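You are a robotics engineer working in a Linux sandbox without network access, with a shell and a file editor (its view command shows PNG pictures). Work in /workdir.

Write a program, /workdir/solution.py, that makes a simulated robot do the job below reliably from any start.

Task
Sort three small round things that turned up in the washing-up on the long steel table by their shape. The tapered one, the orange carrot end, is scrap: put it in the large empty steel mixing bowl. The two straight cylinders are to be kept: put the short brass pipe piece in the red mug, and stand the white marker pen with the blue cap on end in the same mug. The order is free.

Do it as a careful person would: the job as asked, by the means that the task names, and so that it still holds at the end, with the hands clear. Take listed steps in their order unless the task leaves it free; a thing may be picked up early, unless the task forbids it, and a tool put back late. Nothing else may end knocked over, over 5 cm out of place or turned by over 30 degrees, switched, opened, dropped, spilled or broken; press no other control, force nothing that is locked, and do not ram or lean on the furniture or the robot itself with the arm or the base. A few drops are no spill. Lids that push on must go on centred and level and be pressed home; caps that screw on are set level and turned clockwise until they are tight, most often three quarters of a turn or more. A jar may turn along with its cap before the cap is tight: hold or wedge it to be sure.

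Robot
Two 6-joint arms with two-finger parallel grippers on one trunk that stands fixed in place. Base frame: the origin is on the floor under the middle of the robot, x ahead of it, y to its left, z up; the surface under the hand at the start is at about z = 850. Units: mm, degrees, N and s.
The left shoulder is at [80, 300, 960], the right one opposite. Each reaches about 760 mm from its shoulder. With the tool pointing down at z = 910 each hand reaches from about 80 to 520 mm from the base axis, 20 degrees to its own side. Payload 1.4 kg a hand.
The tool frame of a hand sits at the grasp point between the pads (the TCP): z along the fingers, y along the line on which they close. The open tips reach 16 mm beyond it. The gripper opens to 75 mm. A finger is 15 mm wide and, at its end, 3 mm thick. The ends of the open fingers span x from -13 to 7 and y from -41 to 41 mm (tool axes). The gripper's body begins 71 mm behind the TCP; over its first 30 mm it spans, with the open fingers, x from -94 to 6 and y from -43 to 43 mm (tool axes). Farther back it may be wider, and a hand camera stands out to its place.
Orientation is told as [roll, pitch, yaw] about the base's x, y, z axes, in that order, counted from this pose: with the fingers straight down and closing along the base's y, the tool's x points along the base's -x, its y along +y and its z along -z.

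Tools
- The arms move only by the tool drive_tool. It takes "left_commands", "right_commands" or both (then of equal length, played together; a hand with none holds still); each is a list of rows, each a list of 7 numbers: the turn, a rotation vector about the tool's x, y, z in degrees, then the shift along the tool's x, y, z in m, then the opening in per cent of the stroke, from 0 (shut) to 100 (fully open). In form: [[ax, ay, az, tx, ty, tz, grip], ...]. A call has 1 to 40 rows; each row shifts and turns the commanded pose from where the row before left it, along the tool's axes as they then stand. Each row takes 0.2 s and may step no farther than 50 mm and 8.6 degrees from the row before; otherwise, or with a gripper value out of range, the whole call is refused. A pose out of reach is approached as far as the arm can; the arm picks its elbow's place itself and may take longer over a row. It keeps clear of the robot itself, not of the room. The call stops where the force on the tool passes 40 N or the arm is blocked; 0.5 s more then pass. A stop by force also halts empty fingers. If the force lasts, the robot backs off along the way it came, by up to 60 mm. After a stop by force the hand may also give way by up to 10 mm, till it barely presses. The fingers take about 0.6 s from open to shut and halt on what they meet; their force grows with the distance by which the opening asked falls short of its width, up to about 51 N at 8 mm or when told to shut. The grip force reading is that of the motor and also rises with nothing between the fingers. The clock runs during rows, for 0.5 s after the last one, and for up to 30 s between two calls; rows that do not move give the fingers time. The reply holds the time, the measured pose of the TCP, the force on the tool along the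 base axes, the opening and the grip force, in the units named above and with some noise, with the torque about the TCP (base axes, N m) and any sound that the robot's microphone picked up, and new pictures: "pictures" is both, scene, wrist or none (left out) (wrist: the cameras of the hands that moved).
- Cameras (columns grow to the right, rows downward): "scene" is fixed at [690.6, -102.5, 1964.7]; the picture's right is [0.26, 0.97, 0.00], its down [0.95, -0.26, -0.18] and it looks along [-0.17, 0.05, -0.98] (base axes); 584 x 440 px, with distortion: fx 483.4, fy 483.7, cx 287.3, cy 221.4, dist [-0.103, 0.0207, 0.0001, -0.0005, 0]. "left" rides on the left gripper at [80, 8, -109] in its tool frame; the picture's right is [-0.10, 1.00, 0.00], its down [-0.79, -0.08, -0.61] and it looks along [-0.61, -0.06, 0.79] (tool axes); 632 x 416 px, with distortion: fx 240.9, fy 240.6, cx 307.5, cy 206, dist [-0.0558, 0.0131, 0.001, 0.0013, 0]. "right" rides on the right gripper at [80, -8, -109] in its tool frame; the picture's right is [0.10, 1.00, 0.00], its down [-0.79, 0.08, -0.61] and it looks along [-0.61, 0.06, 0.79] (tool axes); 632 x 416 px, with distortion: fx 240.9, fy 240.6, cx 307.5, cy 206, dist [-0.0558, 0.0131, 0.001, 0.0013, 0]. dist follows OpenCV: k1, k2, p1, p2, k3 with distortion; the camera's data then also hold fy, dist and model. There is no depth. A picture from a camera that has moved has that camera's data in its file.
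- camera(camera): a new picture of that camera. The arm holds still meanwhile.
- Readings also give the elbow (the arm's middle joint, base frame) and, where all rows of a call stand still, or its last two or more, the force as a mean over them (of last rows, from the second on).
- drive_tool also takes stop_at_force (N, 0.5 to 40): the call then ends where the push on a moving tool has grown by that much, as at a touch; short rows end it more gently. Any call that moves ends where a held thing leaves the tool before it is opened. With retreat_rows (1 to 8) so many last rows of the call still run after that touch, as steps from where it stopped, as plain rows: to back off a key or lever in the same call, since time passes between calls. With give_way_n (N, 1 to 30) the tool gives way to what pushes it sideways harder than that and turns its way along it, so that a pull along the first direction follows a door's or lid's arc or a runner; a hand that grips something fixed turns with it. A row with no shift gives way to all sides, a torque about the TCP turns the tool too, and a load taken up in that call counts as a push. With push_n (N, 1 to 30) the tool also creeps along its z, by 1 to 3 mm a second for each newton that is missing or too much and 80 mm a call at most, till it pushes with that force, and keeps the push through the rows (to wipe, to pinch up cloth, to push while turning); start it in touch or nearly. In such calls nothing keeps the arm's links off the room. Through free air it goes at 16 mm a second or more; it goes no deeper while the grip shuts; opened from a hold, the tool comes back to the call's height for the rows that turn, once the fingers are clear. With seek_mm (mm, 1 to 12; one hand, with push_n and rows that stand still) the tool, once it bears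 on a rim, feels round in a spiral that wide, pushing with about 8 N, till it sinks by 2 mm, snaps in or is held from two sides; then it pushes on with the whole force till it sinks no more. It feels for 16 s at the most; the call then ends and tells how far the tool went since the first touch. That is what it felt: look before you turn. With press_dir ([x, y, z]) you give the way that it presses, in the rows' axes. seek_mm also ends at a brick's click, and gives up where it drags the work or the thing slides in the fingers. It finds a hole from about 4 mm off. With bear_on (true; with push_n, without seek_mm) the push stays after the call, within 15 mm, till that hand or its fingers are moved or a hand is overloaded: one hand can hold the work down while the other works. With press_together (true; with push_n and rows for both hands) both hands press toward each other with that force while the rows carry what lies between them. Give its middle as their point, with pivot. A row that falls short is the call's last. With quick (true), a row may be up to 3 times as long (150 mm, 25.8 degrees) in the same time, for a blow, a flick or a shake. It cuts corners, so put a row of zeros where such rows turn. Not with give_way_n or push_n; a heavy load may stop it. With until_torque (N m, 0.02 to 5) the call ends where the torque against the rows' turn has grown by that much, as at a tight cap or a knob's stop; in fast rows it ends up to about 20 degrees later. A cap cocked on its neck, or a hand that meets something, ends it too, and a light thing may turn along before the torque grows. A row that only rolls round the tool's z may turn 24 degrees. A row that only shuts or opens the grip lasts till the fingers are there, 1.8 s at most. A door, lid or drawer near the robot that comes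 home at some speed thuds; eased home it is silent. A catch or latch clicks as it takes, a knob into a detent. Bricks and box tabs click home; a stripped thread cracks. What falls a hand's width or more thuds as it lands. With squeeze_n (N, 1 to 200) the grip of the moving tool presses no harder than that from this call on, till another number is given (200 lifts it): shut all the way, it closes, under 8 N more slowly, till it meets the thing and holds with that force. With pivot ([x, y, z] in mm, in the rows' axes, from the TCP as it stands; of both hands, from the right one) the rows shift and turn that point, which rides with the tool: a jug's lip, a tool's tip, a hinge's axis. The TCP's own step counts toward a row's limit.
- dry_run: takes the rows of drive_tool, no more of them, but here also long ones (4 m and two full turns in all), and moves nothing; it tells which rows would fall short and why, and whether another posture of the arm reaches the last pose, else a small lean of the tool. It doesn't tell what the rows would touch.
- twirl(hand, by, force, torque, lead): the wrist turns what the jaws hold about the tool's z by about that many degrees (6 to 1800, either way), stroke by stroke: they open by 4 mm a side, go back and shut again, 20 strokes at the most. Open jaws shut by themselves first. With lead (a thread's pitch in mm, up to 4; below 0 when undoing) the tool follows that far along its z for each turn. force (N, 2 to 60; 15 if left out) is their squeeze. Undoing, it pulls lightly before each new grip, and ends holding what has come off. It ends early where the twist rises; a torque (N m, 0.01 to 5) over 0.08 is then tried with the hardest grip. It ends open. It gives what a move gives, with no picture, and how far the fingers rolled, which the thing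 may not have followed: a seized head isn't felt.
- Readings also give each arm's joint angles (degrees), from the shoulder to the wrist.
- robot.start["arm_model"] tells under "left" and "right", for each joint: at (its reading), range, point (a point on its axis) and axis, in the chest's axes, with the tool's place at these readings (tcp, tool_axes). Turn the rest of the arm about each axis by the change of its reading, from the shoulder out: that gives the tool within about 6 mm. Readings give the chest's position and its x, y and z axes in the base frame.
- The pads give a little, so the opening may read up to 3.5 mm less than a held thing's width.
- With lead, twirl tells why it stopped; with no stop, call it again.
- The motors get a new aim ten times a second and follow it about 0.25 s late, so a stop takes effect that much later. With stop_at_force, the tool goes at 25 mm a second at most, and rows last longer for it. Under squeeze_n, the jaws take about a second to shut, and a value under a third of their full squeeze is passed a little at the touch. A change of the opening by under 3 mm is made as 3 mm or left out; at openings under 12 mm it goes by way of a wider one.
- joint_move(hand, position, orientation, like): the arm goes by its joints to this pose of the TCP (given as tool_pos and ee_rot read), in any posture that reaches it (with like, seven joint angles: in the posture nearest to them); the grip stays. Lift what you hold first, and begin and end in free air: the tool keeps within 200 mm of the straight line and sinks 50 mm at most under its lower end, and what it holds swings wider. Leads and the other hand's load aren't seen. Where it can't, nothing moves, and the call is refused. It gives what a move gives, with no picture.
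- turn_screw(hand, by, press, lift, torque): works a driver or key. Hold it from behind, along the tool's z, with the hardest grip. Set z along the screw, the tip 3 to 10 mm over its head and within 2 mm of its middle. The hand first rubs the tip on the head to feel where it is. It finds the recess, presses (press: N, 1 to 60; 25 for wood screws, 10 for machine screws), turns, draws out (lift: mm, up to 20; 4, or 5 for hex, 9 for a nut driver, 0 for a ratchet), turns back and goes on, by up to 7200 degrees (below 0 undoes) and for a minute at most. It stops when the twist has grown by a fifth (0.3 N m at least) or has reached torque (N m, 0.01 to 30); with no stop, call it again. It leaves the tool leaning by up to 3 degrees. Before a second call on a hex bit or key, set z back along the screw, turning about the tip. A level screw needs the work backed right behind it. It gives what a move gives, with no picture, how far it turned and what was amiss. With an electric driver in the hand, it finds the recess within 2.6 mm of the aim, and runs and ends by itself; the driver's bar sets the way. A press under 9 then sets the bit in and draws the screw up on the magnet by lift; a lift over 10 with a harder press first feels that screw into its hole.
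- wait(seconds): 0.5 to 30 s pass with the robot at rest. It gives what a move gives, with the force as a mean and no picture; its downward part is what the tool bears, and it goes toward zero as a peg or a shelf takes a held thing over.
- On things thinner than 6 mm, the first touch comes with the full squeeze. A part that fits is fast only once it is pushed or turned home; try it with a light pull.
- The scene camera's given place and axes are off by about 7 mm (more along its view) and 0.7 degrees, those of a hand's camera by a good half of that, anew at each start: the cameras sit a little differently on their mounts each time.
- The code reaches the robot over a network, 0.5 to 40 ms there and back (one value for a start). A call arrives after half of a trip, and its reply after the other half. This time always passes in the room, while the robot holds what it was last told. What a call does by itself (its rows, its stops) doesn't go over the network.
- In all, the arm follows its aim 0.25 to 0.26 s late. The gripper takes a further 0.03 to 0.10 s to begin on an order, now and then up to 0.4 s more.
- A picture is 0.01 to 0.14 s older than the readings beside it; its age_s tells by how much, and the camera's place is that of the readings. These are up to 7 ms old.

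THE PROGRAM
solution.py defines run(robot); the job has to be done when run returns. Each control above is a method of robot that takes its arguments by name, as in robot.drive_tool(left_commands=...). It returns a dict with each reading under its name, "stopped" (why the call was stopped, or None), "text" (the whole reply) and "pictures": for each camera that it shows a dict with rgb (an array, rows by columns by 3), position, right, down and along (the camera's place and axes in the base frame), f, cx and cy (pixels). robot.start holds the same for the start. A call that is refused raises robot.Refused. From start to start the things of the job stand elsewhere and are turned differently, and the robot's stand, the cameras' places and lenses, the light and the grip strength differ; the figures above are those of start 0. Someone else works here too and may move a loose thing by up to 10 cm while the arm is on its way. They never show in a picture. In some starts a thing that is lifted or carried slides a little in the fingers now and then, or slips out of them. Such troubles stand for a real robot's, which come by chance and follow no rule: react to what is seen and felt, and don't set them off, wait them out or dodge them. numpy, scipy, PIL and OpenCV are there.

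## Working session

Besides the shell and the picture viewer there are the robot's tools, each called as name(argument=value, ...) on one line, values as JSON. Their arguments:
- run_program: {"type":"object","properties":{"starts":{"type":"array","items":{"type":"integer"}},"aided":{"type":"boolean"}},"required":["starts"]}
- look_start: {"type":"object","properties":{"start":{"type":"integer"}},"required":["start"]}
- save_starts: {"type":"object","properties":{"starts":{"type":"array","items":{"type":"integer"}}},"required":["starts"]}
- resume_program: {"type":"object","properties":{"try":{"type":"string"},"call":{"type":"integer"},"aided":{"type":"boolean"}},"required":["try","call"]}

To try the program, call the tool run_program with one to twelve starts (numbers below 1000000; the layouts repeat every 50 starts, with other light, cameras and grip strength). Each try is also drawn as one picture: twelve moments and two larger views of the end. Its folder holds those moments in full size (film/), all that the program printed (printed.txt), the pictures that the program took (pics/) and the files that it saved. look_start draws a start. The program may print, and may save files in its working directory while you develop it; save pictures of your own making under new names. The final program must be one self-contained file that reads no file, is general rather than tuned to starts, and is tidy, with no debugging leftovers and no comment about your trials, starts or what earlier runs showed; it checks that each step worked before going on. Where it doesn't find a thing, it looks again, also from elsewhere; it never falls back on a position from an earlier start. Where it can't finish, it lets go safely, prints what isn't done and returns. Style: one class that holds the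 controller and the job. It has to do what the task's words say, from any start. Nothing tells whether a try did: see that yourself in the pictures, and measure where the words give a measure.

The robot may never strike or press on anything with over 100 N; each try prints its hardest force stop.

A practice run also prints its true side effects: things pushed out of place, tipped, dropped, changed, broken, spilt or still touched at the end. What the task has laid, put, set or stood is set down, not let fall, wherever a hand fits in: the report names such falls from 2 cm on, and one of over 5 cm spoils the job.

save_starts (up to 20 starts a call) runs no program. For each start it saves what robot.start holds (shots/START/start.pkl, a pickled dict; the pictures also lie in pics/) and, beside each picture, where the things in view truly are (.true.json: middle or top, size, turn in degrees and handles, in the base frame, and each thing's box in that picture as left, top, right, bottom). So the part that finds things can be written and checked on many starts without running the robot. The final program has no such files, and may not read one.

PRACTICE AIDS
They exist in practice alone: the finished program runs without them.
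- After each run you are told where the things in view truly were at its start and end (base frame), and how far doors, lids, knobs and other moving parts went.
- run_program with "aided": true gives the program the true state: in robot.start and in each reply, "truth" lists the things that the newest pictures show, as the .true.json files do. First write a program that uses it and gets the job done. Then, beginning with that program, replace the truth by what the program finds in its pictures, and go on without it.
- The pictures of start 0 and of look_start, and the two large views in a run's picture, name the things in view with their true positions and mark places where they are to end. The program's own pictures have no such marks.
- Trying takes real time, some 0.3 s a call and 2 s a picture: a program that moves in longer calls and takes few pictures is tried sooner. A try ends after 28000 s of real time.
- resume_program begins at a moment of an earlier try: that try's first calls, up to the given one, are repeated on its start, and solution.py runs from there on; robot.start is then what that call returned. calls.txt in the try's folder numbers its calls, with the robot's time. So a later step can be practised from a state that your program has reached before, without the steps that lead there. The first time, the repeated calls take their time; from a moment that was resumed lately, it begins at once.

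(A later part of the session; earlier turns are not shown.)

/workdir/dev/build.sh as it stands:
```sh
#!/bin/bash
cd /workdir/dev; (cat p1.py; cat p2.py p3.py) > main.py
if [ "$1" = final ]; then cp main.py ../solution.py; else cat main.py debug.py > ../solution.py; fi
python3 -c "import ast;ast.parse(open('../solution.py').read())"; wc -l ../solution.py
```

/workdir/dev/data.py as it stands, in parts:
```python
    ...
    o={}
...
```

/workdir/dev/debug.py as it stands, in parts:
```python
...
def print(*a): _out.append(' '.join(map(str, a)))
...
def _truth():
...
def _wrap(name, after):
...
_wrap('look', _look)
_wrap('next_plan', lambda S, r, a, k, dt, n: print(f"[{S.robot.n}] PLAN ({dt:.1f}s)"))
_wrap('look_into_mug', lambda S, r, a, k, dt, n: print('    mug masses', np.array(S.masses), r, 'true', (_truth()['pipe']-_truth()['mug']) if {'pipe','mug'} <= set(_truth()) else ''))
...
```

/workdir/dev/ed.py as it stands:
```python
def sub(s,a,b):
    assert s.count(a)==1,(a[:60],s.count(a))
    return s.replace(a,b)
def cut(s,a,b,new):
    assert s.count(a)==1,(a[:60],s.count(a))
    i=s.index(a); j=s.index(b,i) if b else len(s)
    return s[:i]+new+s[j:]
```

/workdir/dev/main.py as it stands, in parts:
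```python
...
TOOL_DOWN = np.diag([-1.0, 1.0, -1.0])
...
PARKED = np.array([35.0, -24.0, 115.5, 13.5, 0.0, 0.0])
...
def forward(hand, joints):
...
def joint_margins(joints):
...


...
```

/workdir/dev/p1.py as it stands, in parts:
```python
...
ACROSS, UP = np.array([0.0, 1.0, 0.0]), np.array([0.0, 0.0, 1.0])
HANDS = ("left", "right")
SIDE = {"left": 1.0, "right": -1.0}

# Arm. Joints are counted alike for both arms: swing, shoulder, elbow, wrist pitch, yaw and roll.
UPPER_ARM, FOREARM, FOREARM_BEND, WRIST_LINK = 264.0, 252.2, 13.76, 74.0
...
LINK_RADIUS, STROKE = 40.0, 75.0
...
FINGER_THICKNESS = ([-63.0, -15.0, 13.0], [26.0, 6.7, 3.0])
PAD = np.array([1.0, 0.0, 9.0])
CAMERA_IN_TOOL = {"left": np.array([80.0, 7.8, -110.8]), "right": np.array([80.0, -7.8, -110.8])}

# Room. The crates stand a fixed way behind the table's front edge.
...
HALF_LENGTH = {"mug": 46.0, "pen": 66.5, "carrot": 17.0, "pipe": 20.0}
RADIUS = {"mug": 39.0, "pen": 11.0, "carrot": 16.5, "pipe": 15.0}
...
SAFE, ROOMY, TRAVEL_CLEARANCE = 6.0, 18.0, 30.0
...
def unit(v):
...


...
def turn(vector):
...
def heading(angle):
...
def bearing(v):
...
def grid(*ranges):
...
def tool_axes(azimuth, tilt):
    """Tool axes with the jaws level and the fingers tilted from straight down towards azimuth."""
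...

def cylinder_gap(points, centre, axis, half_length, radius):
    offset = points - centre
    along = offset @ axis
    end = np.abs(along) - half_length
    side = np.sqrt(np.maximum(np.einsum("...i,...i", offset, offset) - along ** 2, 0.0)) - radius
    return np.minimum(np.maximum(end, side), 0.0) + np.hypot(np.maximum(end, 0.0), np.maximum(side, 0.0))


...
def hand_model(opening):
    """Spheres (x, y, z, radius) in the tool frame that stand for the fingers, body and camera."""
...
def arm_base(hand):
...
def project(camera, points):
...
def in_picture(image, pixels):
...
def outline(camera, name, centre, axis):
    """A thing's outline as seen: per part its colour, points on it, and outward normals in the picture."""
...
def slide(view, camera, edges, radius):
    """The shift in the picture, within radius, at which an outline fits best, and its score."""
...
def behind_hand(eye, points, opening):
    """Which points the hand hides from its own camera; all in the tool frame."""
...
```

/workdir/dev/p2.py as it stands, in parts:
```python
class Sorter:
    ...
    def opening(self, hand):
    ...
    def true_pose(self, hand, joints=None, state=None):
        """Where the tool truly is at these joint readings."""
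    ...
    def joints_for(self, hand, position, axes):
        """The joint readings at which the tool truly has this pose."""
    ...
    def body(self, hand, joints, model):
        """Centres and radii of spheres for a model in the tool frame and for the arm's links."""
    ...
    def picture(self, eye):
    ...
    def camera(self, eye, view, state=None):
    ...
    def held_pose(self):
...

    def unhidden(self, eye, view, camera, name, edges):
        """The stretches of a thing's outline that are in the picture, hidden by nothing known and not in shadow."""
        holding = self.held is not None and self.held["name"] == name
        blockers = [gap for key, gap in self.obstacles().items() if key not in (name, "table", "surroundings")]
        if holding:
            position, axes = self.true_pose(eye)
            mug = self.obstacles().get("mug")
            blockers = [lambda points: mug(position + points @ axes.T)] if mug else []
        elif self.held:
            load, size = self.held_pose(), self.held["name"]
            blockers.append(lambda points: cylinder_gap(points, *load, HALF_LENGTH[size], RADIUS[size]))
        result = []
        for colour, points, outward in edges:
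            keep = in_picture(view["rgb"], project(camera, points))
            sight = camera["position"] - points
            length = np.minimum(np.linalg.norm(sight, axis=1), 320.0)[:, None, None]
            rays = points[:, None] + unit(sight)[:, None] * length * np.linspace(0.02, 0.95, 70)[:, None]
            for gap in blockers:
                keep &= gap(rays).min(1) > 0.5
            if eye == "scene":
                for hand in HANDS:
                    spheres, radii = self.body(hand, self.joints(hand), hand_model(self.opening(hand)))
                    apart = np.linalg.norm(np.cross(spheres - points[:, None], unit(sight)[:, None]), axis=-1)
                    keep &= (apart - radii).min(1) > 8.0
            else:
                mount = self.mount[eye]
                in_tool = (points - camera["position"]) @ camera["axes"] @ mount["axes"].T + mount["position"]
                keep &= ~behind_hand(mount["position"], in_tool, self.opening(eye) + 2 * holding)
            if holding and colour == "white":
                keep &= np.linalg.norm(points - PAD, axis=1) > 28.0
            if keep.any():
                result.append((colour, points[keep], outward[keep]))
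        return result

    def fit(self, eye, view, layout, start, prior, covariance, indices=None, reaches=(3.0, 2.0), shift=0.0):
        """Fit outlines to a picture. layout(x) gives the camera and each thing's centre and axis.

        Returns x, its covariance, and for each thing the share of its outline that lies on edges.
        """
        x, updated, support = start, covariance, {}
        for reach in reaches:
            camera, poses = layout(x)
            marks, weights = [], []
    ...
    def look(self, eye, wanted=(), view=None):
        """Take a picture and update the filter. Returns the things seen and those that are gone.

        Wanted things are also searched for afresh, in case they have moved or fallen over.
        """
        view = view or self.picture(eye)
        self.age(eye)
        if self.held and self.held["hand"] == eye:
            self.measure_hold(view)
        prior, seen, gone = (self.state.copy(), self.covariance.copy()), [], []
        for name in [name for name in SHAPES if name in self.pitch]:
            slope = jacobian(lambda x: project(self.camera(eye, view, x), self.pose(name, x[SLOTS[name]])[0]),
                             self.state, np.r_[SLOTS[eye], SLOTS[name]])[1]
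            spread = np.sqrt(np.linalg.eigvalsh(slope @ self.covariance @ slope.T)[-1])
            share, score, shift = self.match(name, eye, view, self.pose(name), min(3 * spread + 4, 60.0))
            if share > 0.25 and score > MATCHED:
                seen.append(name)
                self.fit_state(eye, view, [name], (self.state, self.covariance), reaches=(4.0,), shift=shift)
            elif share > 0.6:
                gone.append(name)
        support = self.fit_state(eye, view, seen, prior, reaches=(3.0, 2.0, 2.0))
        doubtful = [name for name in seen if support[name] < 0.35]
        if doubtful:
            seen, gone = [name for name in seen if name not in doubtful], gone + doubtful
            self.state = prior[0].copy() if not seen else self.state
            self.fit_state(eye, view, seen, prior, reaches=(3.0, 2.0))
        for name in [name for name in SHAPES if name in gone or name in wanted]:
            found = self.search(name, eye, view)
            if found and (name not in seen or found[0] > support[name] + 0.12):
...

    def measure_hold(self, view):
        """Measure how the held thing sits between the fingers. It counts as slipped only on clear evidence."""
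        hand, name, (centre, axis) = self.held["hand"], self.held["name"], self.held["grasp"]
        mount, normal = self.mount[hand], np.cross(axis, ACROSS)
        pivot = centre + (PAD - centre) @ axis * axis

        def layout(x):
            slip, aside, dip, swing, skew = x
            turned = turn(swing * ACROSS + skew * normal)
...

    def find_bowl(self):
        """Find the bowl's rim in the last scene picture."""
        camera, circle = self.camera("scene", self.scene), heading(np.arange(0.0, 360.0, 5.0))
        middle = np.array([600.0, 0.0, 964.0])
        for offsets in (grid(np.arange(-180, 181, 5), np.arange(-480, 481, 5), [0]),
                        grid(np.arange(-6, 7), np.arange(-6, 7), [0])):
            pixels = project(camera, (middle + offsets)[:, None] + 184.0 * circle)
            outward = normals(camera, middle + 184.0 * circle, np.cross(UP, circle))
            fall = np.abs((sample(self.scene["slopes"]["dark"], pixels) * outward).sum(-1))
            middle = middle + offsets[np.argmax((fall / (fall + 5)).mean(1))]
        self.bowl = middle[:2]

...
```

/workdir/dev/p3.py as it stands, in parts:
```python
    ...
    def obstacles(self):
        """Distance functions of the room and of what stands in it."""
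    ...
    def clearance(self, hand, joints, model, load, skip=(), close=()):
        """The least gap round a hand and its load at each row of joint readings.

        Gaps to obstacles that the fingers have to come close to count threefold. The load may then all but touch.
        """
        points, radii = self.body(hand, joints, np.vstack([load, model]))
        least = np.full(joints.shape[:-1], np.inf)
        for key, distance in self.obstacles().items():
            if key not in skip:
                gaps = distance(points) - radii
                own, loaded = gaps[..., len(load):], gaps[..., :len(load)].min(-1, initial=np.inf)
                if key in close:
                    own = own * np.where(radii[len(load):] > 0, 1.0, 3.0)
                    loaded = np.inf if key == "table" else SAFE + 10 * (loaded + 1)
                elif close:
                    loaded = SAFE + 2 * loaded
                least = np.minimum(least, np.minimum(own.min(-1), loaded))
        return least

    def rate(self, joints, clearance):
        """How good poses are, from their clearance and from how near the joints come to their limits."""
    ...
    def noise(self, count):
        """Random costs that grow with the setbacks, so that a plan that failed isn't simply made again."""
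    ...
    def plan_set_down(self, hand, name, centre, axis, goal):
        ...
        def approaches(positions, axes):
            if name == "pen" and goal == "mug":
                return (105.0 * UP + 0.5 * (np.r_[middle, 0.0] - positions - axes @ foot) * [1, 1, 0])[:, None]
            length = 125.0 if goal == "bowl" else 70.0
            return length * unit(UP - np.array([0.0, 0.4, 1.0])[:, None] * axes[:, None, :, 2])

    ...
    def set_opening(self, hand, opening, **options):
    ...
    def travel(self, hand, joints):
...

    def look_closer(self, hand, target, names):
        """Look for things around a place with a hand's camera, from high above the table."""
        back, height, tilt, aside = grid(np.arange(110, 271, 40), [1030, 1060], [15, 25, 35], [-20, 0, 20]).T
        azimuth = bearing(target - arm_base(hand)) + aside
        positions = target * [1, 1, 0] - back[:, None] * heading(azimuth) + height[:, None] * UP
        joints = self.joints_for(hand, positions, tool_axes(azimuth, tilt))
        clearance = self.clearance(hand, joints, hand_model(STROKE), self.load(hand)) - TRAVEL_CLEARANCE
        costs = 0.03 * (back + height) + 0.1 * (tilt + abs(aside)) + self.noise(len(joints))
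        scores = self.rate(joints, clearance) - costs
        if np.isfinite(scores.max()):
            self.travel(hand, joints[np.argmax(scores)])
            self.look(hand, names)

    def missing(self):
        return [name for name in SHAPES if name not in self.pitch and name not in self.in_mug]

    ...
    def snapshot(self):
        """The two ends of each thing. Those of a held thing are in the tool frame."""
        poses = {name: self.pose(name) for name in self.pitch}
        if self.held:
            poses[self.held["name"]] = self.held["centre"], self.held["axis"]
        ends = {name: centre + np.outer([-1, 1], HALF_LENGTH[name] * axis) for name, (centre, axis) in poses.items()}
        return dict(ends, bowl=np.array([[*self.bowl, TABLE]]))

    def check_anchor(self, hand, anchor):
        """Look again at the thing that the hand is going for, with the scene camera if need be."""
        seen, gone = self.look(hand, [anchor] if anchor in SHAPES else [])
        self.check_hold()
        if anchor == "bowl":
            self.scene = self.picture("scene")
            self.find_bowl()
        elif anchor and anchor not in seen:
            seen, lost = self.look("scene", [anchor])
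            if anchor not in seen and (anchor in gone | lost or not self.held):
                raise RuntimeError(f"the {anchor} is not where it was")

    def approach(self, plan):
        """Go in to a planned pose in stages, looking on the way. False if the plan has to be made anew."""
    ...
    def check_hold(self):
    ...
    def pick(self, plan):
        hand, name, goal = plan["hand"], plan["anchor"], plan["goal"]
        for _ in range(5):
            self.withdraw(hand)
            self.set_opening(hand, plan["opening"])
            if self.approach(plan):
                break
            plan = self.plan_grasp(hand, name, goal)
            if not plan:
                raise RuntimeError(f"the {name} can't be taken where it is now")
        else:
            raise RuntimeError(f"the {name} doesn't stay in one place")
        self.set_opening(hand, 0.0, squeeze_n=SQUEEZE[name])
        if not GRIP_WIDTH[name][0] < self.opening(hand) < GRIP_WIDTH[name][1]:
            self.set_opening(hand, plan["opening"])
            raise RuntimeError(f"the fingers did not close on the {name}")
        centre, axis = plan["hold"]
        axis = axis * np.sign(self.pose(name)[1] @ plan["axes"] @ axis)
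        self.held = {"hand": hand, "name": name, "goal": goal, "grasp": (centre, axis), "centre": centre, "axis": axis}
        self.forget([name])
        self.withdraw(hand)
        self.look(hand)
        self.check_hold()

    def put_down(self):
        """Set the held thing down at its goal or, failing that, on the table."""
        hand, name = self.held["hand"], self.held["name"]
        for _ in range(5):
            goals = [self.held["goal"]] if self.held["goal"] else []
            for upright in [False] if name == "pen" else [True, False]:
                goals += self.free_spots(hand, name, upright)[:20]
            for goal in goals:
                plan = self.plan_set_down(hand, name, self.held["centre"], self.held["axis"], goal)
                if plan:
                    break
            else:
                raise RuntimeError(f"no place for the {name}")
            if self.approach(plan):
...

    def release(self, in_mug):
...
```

View /workdir/dev/m1.png

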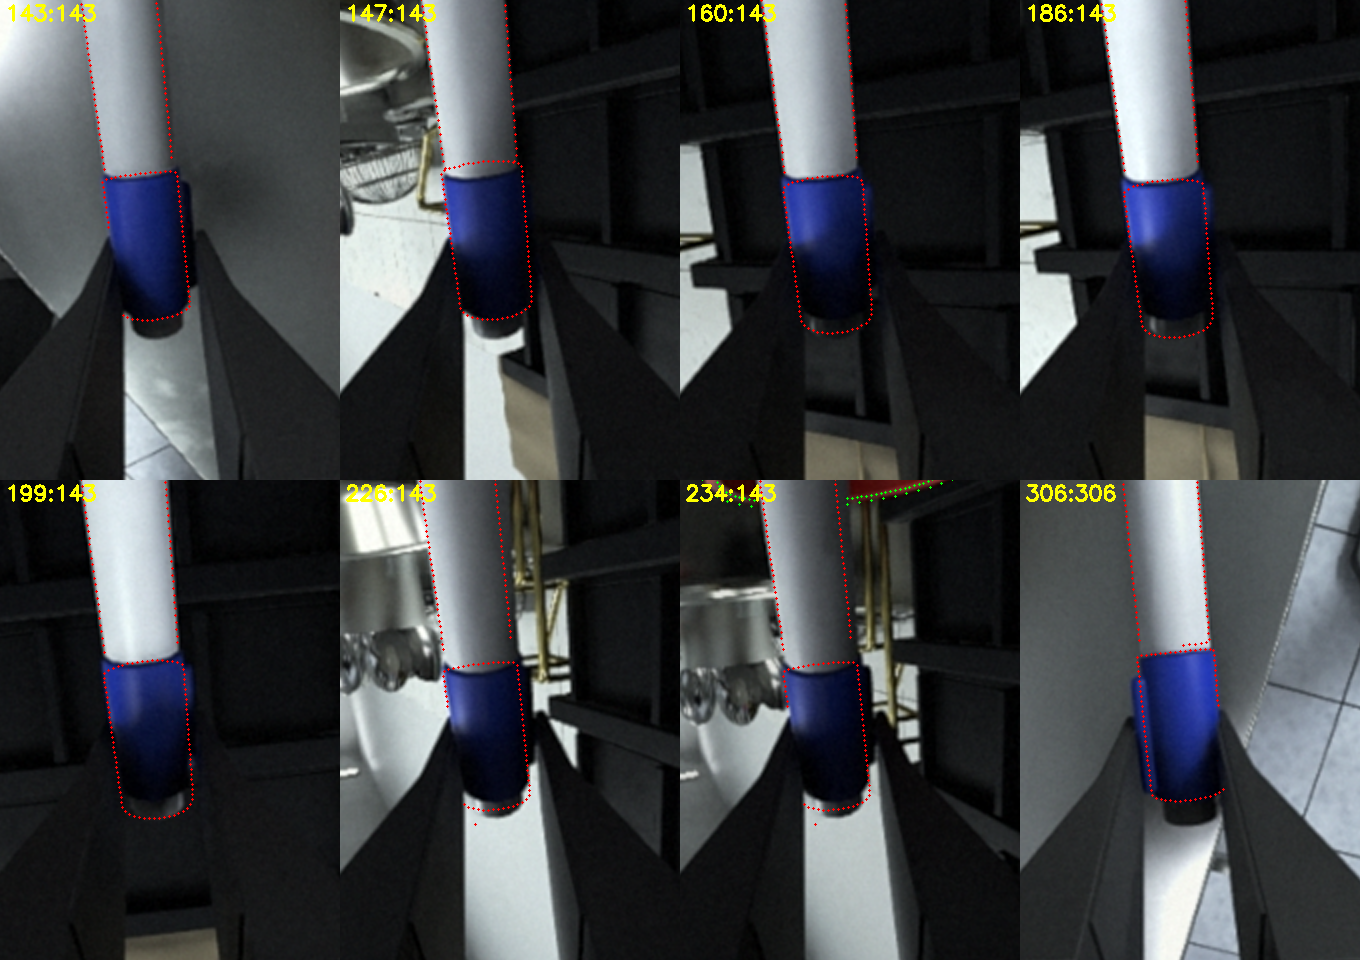

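```bash
cd /workdir/dev && cp p1.py p1.v2 && cp p2.py p2.v2 && cp p3.py p3.v2 && python3 - <<'E'
from ed import *
s=open('p1.py').read()
s=sub(s,'''SIDE = {"left": 1.0, "right": -1.0}
''','''SIDE = {"left": 1.0, "right": -1.0}
OTHER = {"left": "right", "right": "left"}
''')
s=sub(s,'''PAD = np.array([1.0, 0.0, 9.0])
''','''PAD = np.array([1.0, 0.0, 9.0])
HAND_MIDDLE, HAND_RADIUS = np.array([-10.0, 0.0, -90.0]), 125.0
''')
open('p1.py','w').write(s)

s=open('p2.py').read()
s=cut(s,'''    def unhidden(self''','''    def fit(self, eye''','''    def unhidden(self, eye, view, camera, name, edges):
        """The stretches of a thing's outline that are in the picture, hidden by nothing known and not in shadow."""
        holder = self.held["hand"] if self.held and self.held["name"] == name else None
        blockers = [gap for key, gap in self.obstacles().items() if key not in (name, "table", "surroundings")]
        if self.held and not holder:
            load, size = self.held_pose(), self.held["name"]
            blockers.append(lambda points: cylinder_gap(points, *load, HALF_LENGTH[size], RADIUS[size]))
        arms = [self.body(hand, self.joints(hand), hand_model(self.opening(hand))) for hand in HANDS if hand != eye]
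        result = []
        for colour, points, outward in edges:
            keep = in_picture(view["rgb"], project(camera, points))
            length = np.linalg.norm(camera["position"] - points, axis=1)[:, None, None]
            sight = unit(camera["position"] - points)[:, None]
            rays = points[:, None] + sight * np.minimum(length, 320.0) * np.linspace(0.02, 0.95, 70)[:, None]
            for gap in blockers:
                keep &= gap(rays).min(1) > 0.5
            for spheres, radii in arms:
                offset = spheres - points[:, None]
                nearest = np.clip((offset * sight).sum(-1, keepdims=True), 0.0, length) * sight
                keep &= (np.linalg.norm(offset - nearest, axis=-1) - radii).min(1) > 8.0
            if eye != "scene":
                mount = self.mount[eye]
                in_tool = (points - camera["position"]) @ camera["axes"] @ mount["axes"].T + mount["position"]
                keep &= ~behind_hand(mount["position"], in_tool, self.opening(eye) + 2 * (holder == eye))
                if holder == eye and colour == "white":
                    keep &= np.linalg.norm(in_tool - PAD, axis=1) > 28.0
            if keep.any():
                result.append((colour, points[keep], outward[keep]))
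        return result

''')
s=sub(s,'''        if self.held and self.held["hand"] == eye:
            self.measure_hold(view)
        prior,''','''        prior,''')
s=sub(s,'''                seen.append(name)
        return set(seen), set(gone) - set(seen)
''','''                seen.append(name)
        if self.held and (eye == self.held["hand"] or (eye != "scene" and "mug" in seen)):
            self.measure_hold(eye, view)
        return set(seen), set(gone) - set(seen)
''')
s=cut(s,'''    def measure_hold(self''','''    def find_bowl(self''','''    def measure_hold(self, eye, view):
        """Measure how the held thing sits between the fingers.

        The hand's own camera lies in the plane in which the thing can swing, so there a swing counts only on
        clear evidence. The other hand's camera sees it from the side.
        """
        name, own = self.held["name"], eye == self.held["hand"]
        centre, axis = self.held["grasp"] if own else (self.held["centre"], self.held["axis"])
        (position, axes), camera = self.true_pose(self.held["hand"]), self.camera(eye, view)
        pivot, normal = centre + (PAD - centre) @ axis * axis, np.cross(axis, ACROSS)

        def hold(x):
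            slip, aside, dip, swing, skew = x
            turned = turn(swing * ACROSS + skew * normal)
            return pivot + turned @ (centre - pivot + slip * axis + dip * normal) + aside * ACROSS, turned @ axis

        def layout(x):
            middle, direction = hold(x)
            return camera, {name: (position + axes @ middle, axes @ direction)}

        def best_shift(x):
            edges = self.unhidden(eye, view, camera, name, outline(camera, name, *layout(x)[1][name]))
            return slide(view, camera, edges, 7.0)

        def attempt(start, spread):
            x, _, support = self.fit(eye, view, layout, start, start, np.diag(np.square(spread)),
                                     reaches=(4.0, 3.0, 2.0), shift=best_shift(start)[0])
            return support[name], hold(x)

        loose = [4.0, 2.0, 2.0, 6.0, 1.0] if own else [5.0, 1.0, 6.0, 6.0, 0.5]
        spread, enough, lead = ([3.0, 2.0, 1.5, 0.6, 1.0], 0.45, 0.25) if own else (loose, 0.8, 0.05)
        support, pose = max((attempt(np.array([slip, 0.0, 0.0, 0.0, 0.0]), spread) for slip in (0.0, -5.0, 5.0)),
                            key=lambda result: result[0])
        if support < enough:
            starts = grid(np.arange(-20, 21, 5), [0], [-5, 0, 5], np.arange(-48, 49, 8), [0])
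            scores = [best_shift(x)[1] - 0.001 * np.abs(x).sum() for x in starts]
            other_support, other = attempt(starts[np.argmax(scores)], loose)
            if other_support > max(support + lead, 0.55):
                support, pose, self.held["grasp"] = other_support, other, other
        if support > 0.42:
            self.held["centre"], self.held["axis"] = pose
            if not own:
                self.held["grasp"] = pose
        self.held["support"] = support

''')
open('p2.py','w').write(s)

s=open('p3.py').read()
s=sub(s,'''        least = np.full(joints.shape[:-1], np.inf)
''','''        position, axes = self.true_pose(OTHER[hand])
        least = (np.linalg.norm(points - position - axes @ HAND_MIDDLE, axis=-1) - radii).min(-1) - HAND_RADIUS
''')
s=sub(s,'''(105.0 * UP + 0.5 * (np.r_[middle, 0.0] - positions - axes @ foot) * [1, 1, 0])[:, None]''',
'''(105.0 * UP + (np.r_[middle, 0.0] - positions - axes @ foot) * [1, 1, 0])[:, None]''')
s=cut(s,'''    def look_closer(self''','''    def missing(self''','''    def look_from(self, hand, target, names, direction, distances, heights, tilts):
        """Look for things around a place with a hand's camera, from the handiest of these poses."""
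        back, height, tilt, aside = grid(distances, heights, tilts, [-20, -10, 0, 10, 20]).T
        positions = target * [1, 1, 0] - back[:, None] * heading(direction + aside) + height[:, None] * UP
        joints = self.joints_for(hand, positions, tool_axes(direction + aside, tilt))
        clearance = self.clearance(hand, joints, hand_model(STROKE), self.load(hand)) - TRAVEL_CLEARANCE
        costs = 0.03 * (back + height) + 0.1 * (tilt + abs(aside)) + self.noise(len(joints))
        scores = self.rate(joints, clearance) - costs
        if np.isfinite(scores.max()):
            self.travel(hand, joints[np.argmax(scores)])
            self.look(hand, names)

    def look_closer(self, hand, target, names):
        direction = bearing(target - arm_base(hand))
        self.look_from(hand, target, names, direction, np.arange(110, 271, 40), [1030, 1060], [15, 25, 35])

    def watch_mug(self, hand):
        """Have an idle hand look at the mug from the side."""
        self.set_opening(hand, STROKE)
        self.look_from(hand, self.pose("mug")[0], ["mug"], -60.0 * SIDE[hand], [270, 310, 350], [1110], [50, 56])

''')
s=sub(s,'''        self.check_hold()
        if anchor == "bowl":''','''        self.check_hold()
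        if self.held and (self.held["name"], anchor) == ("pen", "mug"):
            seen |= self.look(OTHER[hand], [anchor])[0]
        if anchor == "bowl":''')
s=sub(s,'''        hand, name = self.held["hand"], self.held["name"]
        for _ in range(5):
            goals =''','''        hand, name = self.held["hand"], self.held["name"]
        if (name, self.held["goal"]) == ("pen", "mug"):
            self.watch_mug(OTHER[hand])
        for _ in range(5):
            goals =''')
open('p3.py','w').write(s)
E
./build.sh; cat tplan.py
```

```text
1510 ../solution.py
import pickle,json,os,time,sys,numpy as np
exec(open('main.py').read())
from data import truthpos
np.set_printoptions(precision=0,suppress=True,linewidth=200)
class Rb: pass
def desc(S,p):
    if not p: return 'None'
    z = p['axes'][:, 2]; y = p['axes'][:, 1]
    return f"{p['hand'][0]} sc={p['score']:.0f} az={bearing(y)-90:.0f} t={np.degrees(np.arctan2(z@heading(bearing(y)-90),-z[2])):.0f}"+(f" R{np.degrees(np.arcsin(y[2])):.0f}" if abs(y[2])>.02 else '')
def setup(s):
    st=pickle.load(open(f'../shots/{s}/start.pkl','rb')); rb=Rb(); rb.start=st; S=Sorter(rb)
    T=truthpos({t['name']:t for c in ('scene','left') for t in json.load(open(f'../shots/{s}/pics/000_{c}.true.json'))['things']})
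    S.bowl=T['bowl'][0][:2]; S.front=S.bowl[0]-108; S.handle=T['mug'][2]['yaw']
    for n in SHAPES: S.place_anew(n,np.r_[T[n][0][:2],T[n][2]['yaw']],0 if n=='pen' else 90)
    return S
def sim(S):
    line=''
    for _ in range(7):
        if all(S.is_done(n) for n in GOALS): break
        t0=time.time()
        try: p=S.next_plan()
        except RuntimeError: line+=' FAIL '+str([n for n in GOALS if not S.is_done(n)]); break
        n=p['anchor']; d=S.plan_set_down(p['hand'],n,*p['hold'],p['goal']); c=d['position']+d['axes']@p['hold'][0]; ax=d['axes']@p['hold'][1]
        line+=f" | {n}{'' if isinstance(p['goal'],str) else '>'+str(np.array(p['goal'][:3]))} {desc(S,p)} / {desc(S,d)[2:]}"+(f" fall={c[2]-877:.0f}" if n=='pipe' else '')+f" {time.time()-t0:.0f}s"
        if p['goal']=='mug': S.in_mug[n]=(c-S.pose('mug')[0])[:2]; S.forget([n])
        else: S.place_anew(n,np.r_[c[:2],bearing(ax)],90*np.round(ax[2]))
    return line
if __name__=='__main__':
  for s in (list(map(int,sys.argv[1:])) or sorted(map(int,os.listdir('../shots')))):
    print(s,sim(setup(s)),flush=True)
```

```bash
cd /workdir/dev && python3 - <<'E'
from ed import *
s=open('tplan.py').read()
s=sub(s,"    return S\ndef sim","""    S.reading=dict(S.reading)
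    def go(hand,q):
        p,a=forward(hand,q); S.reading[hand+'_tool_pos']=p; S.reading[hand+'_ee_rot']=Rotation.from_matrix(a@TOOL_DOWN).as_euler('xyz',degrees=True)
    S.travel=go; S.look=lambda *a:None; S.set_opening=lambda *a:None
    S.parkall=lambda:[go(h,PARKED*[SIDE[h],1,1,1,1,1]) for h in HANDS]; S.parkall()
    return S
def sim""")
s=sub(s,"n=p['anchor']; d=","""n=p['anchor']
        if n=='pen' and p['goal']=='mug':
            S.travel(p['hand'],S.joints_for(p['hand'],p['position']+p['way'],p['axes'])); o=OTHER[p['hand']]; S.watch_mug(o); w=S.true_pose(o); line+=f" | W{w[0]} az={bearing(w[1][:,2]):.0f} m={joint_margins(S.joints(o)).min():.0f}"
        d=""")
s=sub(s,"        if p['goal']=='mug': S.in_mug","        S.parkall()\n        if p['goal']=='mug': S.in_mug")
open('tplan.py','w').write(s)
E
(python3 tplan.py 0 1 2 3 4 5 6 7 8 10 11 12 13 14 > a.txt &  python3 tplan.py 15 16 17 18 19 20 21 22 23 24 25 26 27 28 29 > b.txt; wait); cat a.txt b.txt | sed 's/| carrot[^|]*//; s/| pipe[^|]*//' | cut -c1-220
```

```text
0  | W[ 471. -223. 1110.] az=50 m=24 | pen l sc=17 az=-246 t=-18 / sc=16 az=-42 t=68 1s
1  | W[ 444.  -85. 1110.] az=60 m=30 | pen l sc=9 az=-250 t=-24 / sc=16 az=-54 t=64 1s
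2  | pen>[535. 250. -90.] l sc=44 az=-26 t=30 / sc=13 az=-82 t=28 10s | W[ 482. -172. 1110.] az=60 m=19 | pen l sc=25 az=-262 t=-12 / sc=18 az=6 t=76 1s
3  | W[ 516. -195. 1110.] az=50 m=23 | pen l sc=16 az=-133 t=-12 / sc=18 az=-36 t=76 1s
4  | W[ 474. -140. 1110.] az=60 m=23 | pen l sc=19 az=-262 t=-12 / sc=18 az=6 t=76 1s
5  | pen>[535. 375. -90.] l sc=45 az=-9 t=30 / sc=14 az=82 t=28 10s | W[ 517. -189. 1110.] az=60 m=23 | pen l sc=25 az=-98 t=-12 / sc=18 az=-60 t=76 1s
6  | W[ 460. -249. 1110.] az=50 m=21 | pen l sc=24 az=-57 t=12 / sc=16 az=-36 t=88 1s
7  | pen>[485. -50. -90.] l sc=44 az=-18 t=30 / sc=16 az=-82 t=28 6s | W[ 494.  196. 1110.] az=-60 m=14 | pen r sc=19 az=88 t=18 / sc=14 az=6 t=88 1s
8  | W[ 488. -195. 1110.] az=60 m=15 | pen l sc=25 az=-120 t=-12 / sc=18 az=6 t=76 1s
10  | pen>[485. -25. -90.] l sc=40 az=-4 t=30 / sc=16 az=-82 t=28 8s | W[ 492. -238. 1110.] az=60 m=17 | pen l sc=19 az=78 t=-12 / sc=18 az=-60 t=76 1s
11  | W[ 484. -201. 1110.] az=60 m=15 | pen l sc=18 az=-113 t=-12 / sc=18 az=6 t=76 0s
12  | W[ 494. -171. 1110.] az=60 m=18 | pen l sc=25 az=-255 t=-12 / sc=18 az=6 t=76 1s
13  | W[ 498. -158. 1110.] az=60 m=18 | pen l sc=18 az=-249 t=-12 / sc=18 az=6 t=76 0s
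14  | W[ 520. -114. 1110.] az=50 m=27 | pen l sc=18 az=-245 t=-18 / sc=17 az=-18 t=68 0s
15  | pen>[485. 250. -90.] l sc=41 az=-58 t=48 / sc=15 az=-82 t=46 5s | W[ 498. -182. 1110.] az=60 m=16 | pen l sc=25 az=-262 t=-12 / sc=18 az=6 t=76 1s
16  | W[ 506. -212. 1110.] az=50 m=22 | pen l sc=20 az=-40 t=18 / sc=14 az=-24 t=88 1s
17  | W[ 473. -173. 1110.] az=60 m=20 | pen l sc=25 az=-72 t=6 / sc=17 az=6 t=88 1s
18  | pen>[485. 250. -90.] l sc=49 az=-24 t=24 / sc=15 az=-82 t=22 8s | W[ 501. -169. 1110.] az=60 m=17 | pen l sc=25 az=-262 t=-12 / sc=18 az=6 t=76 1s
19  | W[ 418.  -94. 1110.] az=60 m=31 | pen l sc=12 az=-251 t=-12 / sc=12 az=6 t=76 1s
20  | W[ 490. -251. 1110.] az=60 m=14 | pen l sc=14 az=-145 t=-24 / sc=18 az=-30 t=64 0s
21  | pen>[485.  25. -90.] l sc=41 az=-76 t=42 / sc=16 az=-90 t=40 6s | W[ 470. -255. 1110.] az=50 m=19 | pen l sc=22 az=80 t=-12 / sc=18 az=-6 t=76 1s
22  | pen>[535. 250. -90.] l sc=42 az=-63 t=36 / sc=13 az=-82 t=34 7s | W[ 544. -188. 1110.] az=60 m=19 | pen l sc=25 az=-262 t=-12 / sc=18 az=-42 t=76 1s
23  | W[ 477. -233. 1110.] az=60 m=19 | pen l sc=10 az=-248 t=-24 / sc=18 az=-6 t=64 1s
24  | W[ 478. -211. 1110.] az=60 m=14 | pen l sc=19 az=-122 t=-24 / sc=18 az=-54 t=64 0s
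25  | W[ 465. -252. 1110.] az=50 m=20 | pen l sc=16 az=-129 t=-18 / sc=15 az=-30 t=68 1s
26  | pen>[535. 250. -90.] l sc=44 az=1 t=30 / sc=13 az=-82 t=28 6s | W[ 522. -157. 1110.] az=50 m=25 | pen l sc=25 az=-262 t=-12 / sc=18 az=-36 t=76 1s
27  | pen>[485. 250. -90.] l sc=49 az=-7 t=24 / sc=15 az=-82 t=22 4s | W[ 483. -229. 1110.] az=60 m=19 | pen l sc=25 az=-262 t=-12 / sc=18 az=6 t=76 1s
28  | W[ 452. -221. 1110.] az=50 m=24 | pen l sc=17 az=-122 t=-18 / sc=17 az=-42 t=68 0s
29  | W[ 487. -222. 1110.] az=60 m=20 | pen l sc=23 az=-56 t=18 / sc=14 az=-54 t=88 0s
```

```bash
cd /workdir/dev && python3 - <<'E'
from ed import *
s=open('p2.py').read()
s=sub(s,'''        if self.held and (eye == self.held["hand"] or (eye != "scene" and "mug" in seen)):
''','''        if self.held and self.held["hand"] == eye:
''')
open('p2.py','w').write(s)
s=open('p3.py').read()
s=sub(s,'''        if self.held and (self.held["name"], anchor) == ("pen", "mug"):
            seen |= self.look(OTHER[hand], [anchor])[0]
''','''        if self.held and (self.held["name"], anchor) == ("pen", "mug") and self.watch_hold():
            return
''')
s=sub(s,'''    def missing(self''','''    def watch_hold(self):
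        """Measure from the side how the held thing stands to the mug. False if the mug doesn't show."""
        eye = OTHER[self.held["hand"]]
        view = self.picture(eye)
        if "mug" not in self.look(eye, ["mug"], view)[0]:
            return False
        self.measure_hold(eye, view)
        return True

    def missing(self''')
s=sub(s,'''            if self.approach(plan):
                self.release(goal == "mug")
''','''            if self.approach(plan):
                if (name, goal) == ("pen", "mug") and self.watch_hold():
                    foot = min(self.ends("pen", *self.held_pose()), key=lambda end: end[2])
                    if np.linalg.norm((foot - self.pose("mug")[0])[:2]) > RADIUS["mug"]:
                        raise RuntimeError("the pen is beside the mug")
                self.release(goal == "mug")
''')
s=sub(s,'''self.ends("pen", *self.held_pose())''','''ends_of("pen", *self.held_pose())''')
s=sub(s,'''        ends = {name: centre + np.outer([-1, 1], HALF_LENGTH[name] * axis) for name, (centre, axis) in poses.items()}
        return dict(ends, bowl''','''        return dict({name: ends_of(name, *pose) for name, pose in poses.items()}, bowl''')
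open('p3.py','w').write(s)
s=open('p1.py').read()
s=sub(s,'''def cylinder_gap(''','''def ends_of(name, centre, axis):
    return centre + np.outer([-1, 1], HALF_LENGTH[name] * axis)


def cylinder_gap(''')
open('p1.py','w').write(s)
s=open('debug.py').read()
s=sub(s,"_wrap('next_plan'","""def _mh(S, r, a, k, dt, n):
    T = _truth(); m = S.held['name']
    if a[0] == S.held['hand']: return
    c, ax = S.held_pose(); ax = ax * np.sign(ax[2])
    print(f"    SIDE c={S.held['centre']} ax={100*S.held['axis']} sup={S.held['support']:.2f} foot={c-66.5*ax-S.pose('mug')[0]+[0,0,39]}" + (f" relerr={c-S.pose('mug')[0]-T[m]+T['mug']}" if m in T and 'mug' in T else '') + f" ({dt:.1f}s)")
_wrap('measure_hold', _mh)
_wrap('next_plan'""")
open('debug.py','w').write(s)
E
./build.sh
```

```text
1532 ../solution.py
```

run_program(starts=[8,5,10,11], aided=true)

```text
start 8: the program ran to its end; ended at 373 s after 177 calls; force stops 0; side effects: none; picture: runs/013_start8/film.png
truly, at the start (base frame, mm): carrot end middle [495.0, 77.0, 867.0], turned -57.0 degrees; large mixing bowl middle [558.0, -275.0, 908.0], turned -90.0 degrees; brass nipple middle [511.0, 0.0, 870.0], turned -53.0 degrees; mug middle [621.0, 56.0, 896.0], turned 96.0 degrees; marker pen middle [549.0, 234.0, 859.0], turned -120.0 degrees; stemmed glass middle [715.0, -455.0, 918.0], turned -90.0 degrees; brass stand middle [762.0, -195.0, 970.0], turned -82.0 degrees; long tongs middle [494.0, -627.0, 863.0], turned -77.0 degrees; table spoon middle [820.0, -305.0, 1000.0], turned -110.0 degrees; serving spoon middle [687.0, -549.0, 1004.0], turned 99.0 degrees; table fork middle [820.0, -316.0, 986.0], turned -96.0 degrees; serving spoon middle [650.0, -572.0, 993.0], turned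 136.0 degrees; tongs arm middle [543.0, -640.0, 860.0], turned to -0.0 degrees (shut 0.0, open 14.0); table fork middle [811.0, -352.0, 1004.0], turned -68.0 degrees; table spoon middle [827.0, -348.0, 959.0], turned -65.0 degrees; griddle turner middle [573.0, -645.0, 996.0], turned -75.0 degrees
truly, at the end (base frame, mm): carrot end middle [549.0, -270.0, 871.0], turned -111.0 degrees; large mixing bowl middle [558.0, -275.0, 908.0], turned -90.0 degrees; brass nipple middle [638.0, 36.0, 877.0], turned 12.0 degrees; mug middle [622.0, 56.0, 896.0], turned 95.0 degrees; marker pen middle [607.0, 54.0, 924.0], turned 133.0 degrees; griddle turner middle [573.0, -645.0, 996.0], turned -75.0 degrees; serving spoon middle [634.0, -607.0, 1000.0], turned 119.0 degrees; sanitiser spray middle [550.0, 620.0, 985.0], turned 0.0 degrees; serving spoon middle [650.0, -572.0, 993.0], turned 136.0 degrees; serving spoon middle [658.0, -634.0, 997.0], turned 92.0 degrees; serving spoon middle [687.0, -549.0, 1004.0], turned 99.0 degrees; long tongs middle [494.0, -627.0, 863.0], turned -77.0 degrees; tongs arm middle [543.0, -640.0, 860.0], turned to -0.0 degrees (shut 0.0, open 14.0); serving spoon middle [699.0, -575.0, 983.0], turned 75.0 degrees; serving spoon middle [685.0, -657.0, 1000.0], turned -65.0 degrees; serving spoon middle [722.0, -644.0, 996.0], turned -10.0 degrees
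truly, parts that move: tongs arm turns from 0 (shut) to 14 (open) degrees: -0 at the start, -0 to -0 on the way, -0 at the end; sanitiser spray trigger turns from 0 (shut) to 20 (open) degrees: -0 at the start, -0 to -0 on the way, -0 at the end
[]

start 5: the program ran to its end; ended at 383 s after 189 calls; force stops 0; side effects: none; picture: runs/013_start5/film.png
truly, at the start (base frame, mm): carrot end middle [515.0, 35.0, 867.0], turned 120.0 degrees; large mixing bowl middle [608.0, -225.0, 908.0], turned -90.0 degrees; brass nipple middle [617.0, 143.0, 870.0], turned 171.0 degrees; mug middle [669.0, 47.0, 896.0], turned 8.0 degrees; marker pen middle [557.0, 257.0, 859.0], turned 171.0 degrees; long tongs middle [544.0, -577.0, 863.0], turned -77.0 degrees; tongs arm middle [593.0, -590.0, 860.0], turned to -0.0 degrees (shut 0.0, open 14.0); sanitiser spray middle [600.0, 670.0, 985.0], turned 0.0 degrees; griddle turner middle [623.0, -595.0, 996.0], turned -75.0 degrees; sanitiser spray trigger middle [563.0, 670.0, 1075.0], turned to -0.0 degrees (shut 0.0, open 20.0)
truly, at the end (base frame, mm): carrot end middle [667.0, -232.0, 871.0], turned 115.0 degrees; large mixing bowl middle [608.0, -225.0, 908.0], turned -90.0 degrees; brass nipple middle [661.0, 42.0, 877.0], turned 159.0 degrees; mug middle [668.0, 47.0, 896.0], turned 7.0 degrees; marker pen middle [653.0, 65.0, 923.0], turned -158.0 degrees; sanitiser spray trigger middle [563.0, 670.0, 1075.0], turned to -0.0 degrees (shut 0.0, open 20.0); griddle turner middle [623.0, -595.0, 996.0], turned -75.0 degrees; serving spoon middle [684.0, -557.0, 1000.0], turned 119.0 degrees; long tongs middle [544.0, -577.0, 863.0], turned -77.0 degrees; serving spoon middle [700.0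, -522.0, 993.0], turned 136.0 degrees; sanitiser spray middle [600.0, 670.0, 985.0], turned 0.0 degrees; serving spoon middle [708.0, -584.0, 997.0], turned 92.0 degrees; tongs arm middle [593.0, -590.0, 860.0], turned to -0.0 degrees (shut 0.0, open 14.0); serving spoon middle [737.0, -499.0, 1004.0], turned 99.0 degrees; serving spoon middle [735.0, -607.0, 1000.0], turned -66.0 degrees; serving spoon middle [749.0, -525.0, 983.0], turned 75.0 degrees
truly, parts that move: tongs arm turns from 0 (shut) to 14 (open) degrees: -0 at the start, -0 to -0 on the way, -0 at the end; sanitiser spray trigger turns from 0 (shut) to 20 (open) degrees: -0 at the start, -0 to -0 on the way, -0 at the end
[]

start 10: the program ran to its end; ended at 576 s after 265 calls; force stops 0; side effects: none; picture: runs/013_start10/film.png
truly, at the start (base frame, mm): carrot end middle [500.0, -49.0, 867.0], turned 76.0 degrees; large mixing bowl middle [558.0, -275.0, 908.0], turned -90.0 degrees; brass nipple middle [509.0, 15.0, 870.0], turned 170.0 degrees; mug middle [621.0, 12.0, 896.0], turned 112.0 degrees; marker pen middle [600.0, 180.0, 859.0], turned -4.0 degrees; stemmed glass middle [715.0, -455.0, 918.0], turned -90.0 degrees; brass stand middle [762.0, -195.0, 970.0], turned -82.0 degrees; teaspoon middle [815.0, -341.0, 971.0], turned -86.0 degrees; table spoon middle [820.0, -305.0, 1000.0], turned -110.0 degrees; long tongs middle [494.0, -627.0, 863.0], turned -77.0 degrees; table fork middle [820.0, -316.0, 986.0], turned -96.0 degrees; serving spoon middle [687.0, -549.0, 1004.0], turned 99.0 degrees; serving spoon middle [650.0, -572.0, 993.0], turned 136.0 degrees; tongs arm middle [543.0, -640.0, 860.0], turned to -0.0 degrees (shut 0.0, open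 14.0); table fork middle [811.0, -352.0, 1004.0], turned -68.0 degrees; table spoon middle [827.0, -348.0, 959.0], turned -65.0 degrees
truly, at the end (base frame, mm): carrot end middle [584.0, -228.0, 870.0], turned -44.0 degrees; large mixing bowl middle [558.0, -275.0, 908.0], turned -90.0 degrees; brass nipple middle [639.0, -6.0, 877.0], turned -149.0 degrees; mug middle [624.0, 11.0, 896.0], turned 109.0 degrees; marker pen middle [610.0, -3.0, 924.0], turned 89.0 degrees; griddle turner middle [573.0, -645.0, 996.0], turned -75.0 degrees; serving spoon middle [634.0, -607.0, 1000.0], turned 119.0 degrees; serving spoon middle [650.0, -572.0, 993.0], turned 136.0 degrees; serving spoon middle [658.0, -634.0, 997.0], turned 92.0 degrees; serving spoon middle [687.0, -549.0, 1004.0], turned 99.0 degrees; long tongs middle [494.0, -627.0, 863.0], turned -77.0 degrees; tongs arm middle [543.0, -640.0, 860.0], turned to -0.0 degrees (shut 0.0, open 14.0); serving spoon middle [699.0, -575.0, 983.0], turned 75.0 degrees; serving spoon middle [685.0, -657.0, 1000.0], turned -65.0 degrees; tall steel pot middle [691.0, -599.0, 950.0], turned -90.0 degrees; serving spoon middle [722.0, -644.0, 996.0], turned -10.0 degrees
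truly, parts that move: tongs arm turns from 0 (shut) to 14 (open) degrees: -0 at the start, -0 to -0 on the way, -0 at the end; sanitiser spray trigger turns from 0 (shut) to 20 (open) degrees: -0 at the start, -0 to -0 on the way, -0 at the end
['Setback: a move of the right arm ended early (stopped in row 4 (right hand): the held thing left the tool; the commanded pose is now the measured one)']

start 11: the program ran to its end; ended at 463 s after 239 calls; force stops 0; side effects: none; picture: runs/013_start11/film.png
truly, at the start (base frame, mm): carrot end middle [523.0, -41.0, 867.0], turned 174.0 degrees; large mixing bowl middle [558.0, -275.0, 908.0], turned -90.0 degrees; brass nipple middle [512.0, 21.0, 870.0], turned 122.0 degrees; mug middle [627.0, 48.0, 896.0], turned 62.0 degrees; marker pen middle [559.0, 296.0, 859.0], turned 37.0 degrees; stemmed glass middle [715.0, -455.0, 918.0], turned -90.0 degrees; brass stand middle [762.0, -195.0, 970.0], turned -82.0 degrees; long tongs middle [494.0, -627.0, 863.0], turned -77.0 degrees; serving spoon middle [687.0, -549.0, 1004.0], turned 99.0 degrees; table spoon middle [820.0, -305.0, 1000.0], turned -110.0 degrees; table fork middle [820.0, -316.0, 986.0], turned -96.0 degrees; tongs arm middle [543.0, -640.0, 860.0], turned to -0.0 degrees (shut 0.0, open 14.0); serving spoon middle [650.0, -572.0, 993.0], turned 136.0 degrees; table fork middle [811.0, -352.0, 1004.0], turned -68.0 degrees; griddle turner middle [573.0, -645.0, 996.0], turned -75.0 degrees; table spoon middle [827.0, -348.0, 959.0], turned -65.0 degrees
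truly, at the end (base frame, mm): carrot end middle [603.0, -294.0, 871.0], turned 156.0 degrees; large mixing bowl middle [558.0, -275.0, 908.0], turned -90.0 degrees; brass nipple middle [632.0, 27.0, 877.0], turned 178.0 degrees; mug middle [629.0, 45.0, 896.0], turned 65.0 degrees; marker pen middle [606.0, 17.0, 924.0], turned 4.0 degrees; griddle turner middle [573.0, -645.0, 996.0], turned -75.0 degrees; serving spoon middle [634.0, -607.0, 1000.0], turned 119.0 degrees; serving spoon middle [650.0, -572.0, 993.0], turned 136.0 degrees; sanitiser spray middle [550.0, 620.0, 985.0], turned 0.0 degrees; serving spoon middle [658.0, -634.0, 997.0], turned 92.0 degrees; serving spoon middle [687.0, -549.0, 1004.0], turned 99.0 degrees; long tongs middle [494.0, -627.0, 863.0], turned -77.0 degrees; tongs arm middle [543.0, -640.0, 860.0], turned to -0.0 degrees (shut 0.0, open 14.0); serving spoon middle [699.0, -575.0, 983.0], turned 75.0 degrees; serving spoon middle [685.0, -657.0, 1000.0], turned -66.0 degrees; serving spoon middle [722.0, -644.0, 996.0], turned -10.0 degrees
truly, parts that move: tongs arm turns from 0 (shut) to 14 (open) degrees: -0 at the start, -0 to -0 on the way, -0 at the end; sanitiser spray trigger turns from 0 (shut) to 20 (open) degrees: -0 at the start, -0 to -0 on the way, -0 at the end
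['Setback: the left hand is held up', 'Setback: the left hand is held up']
```

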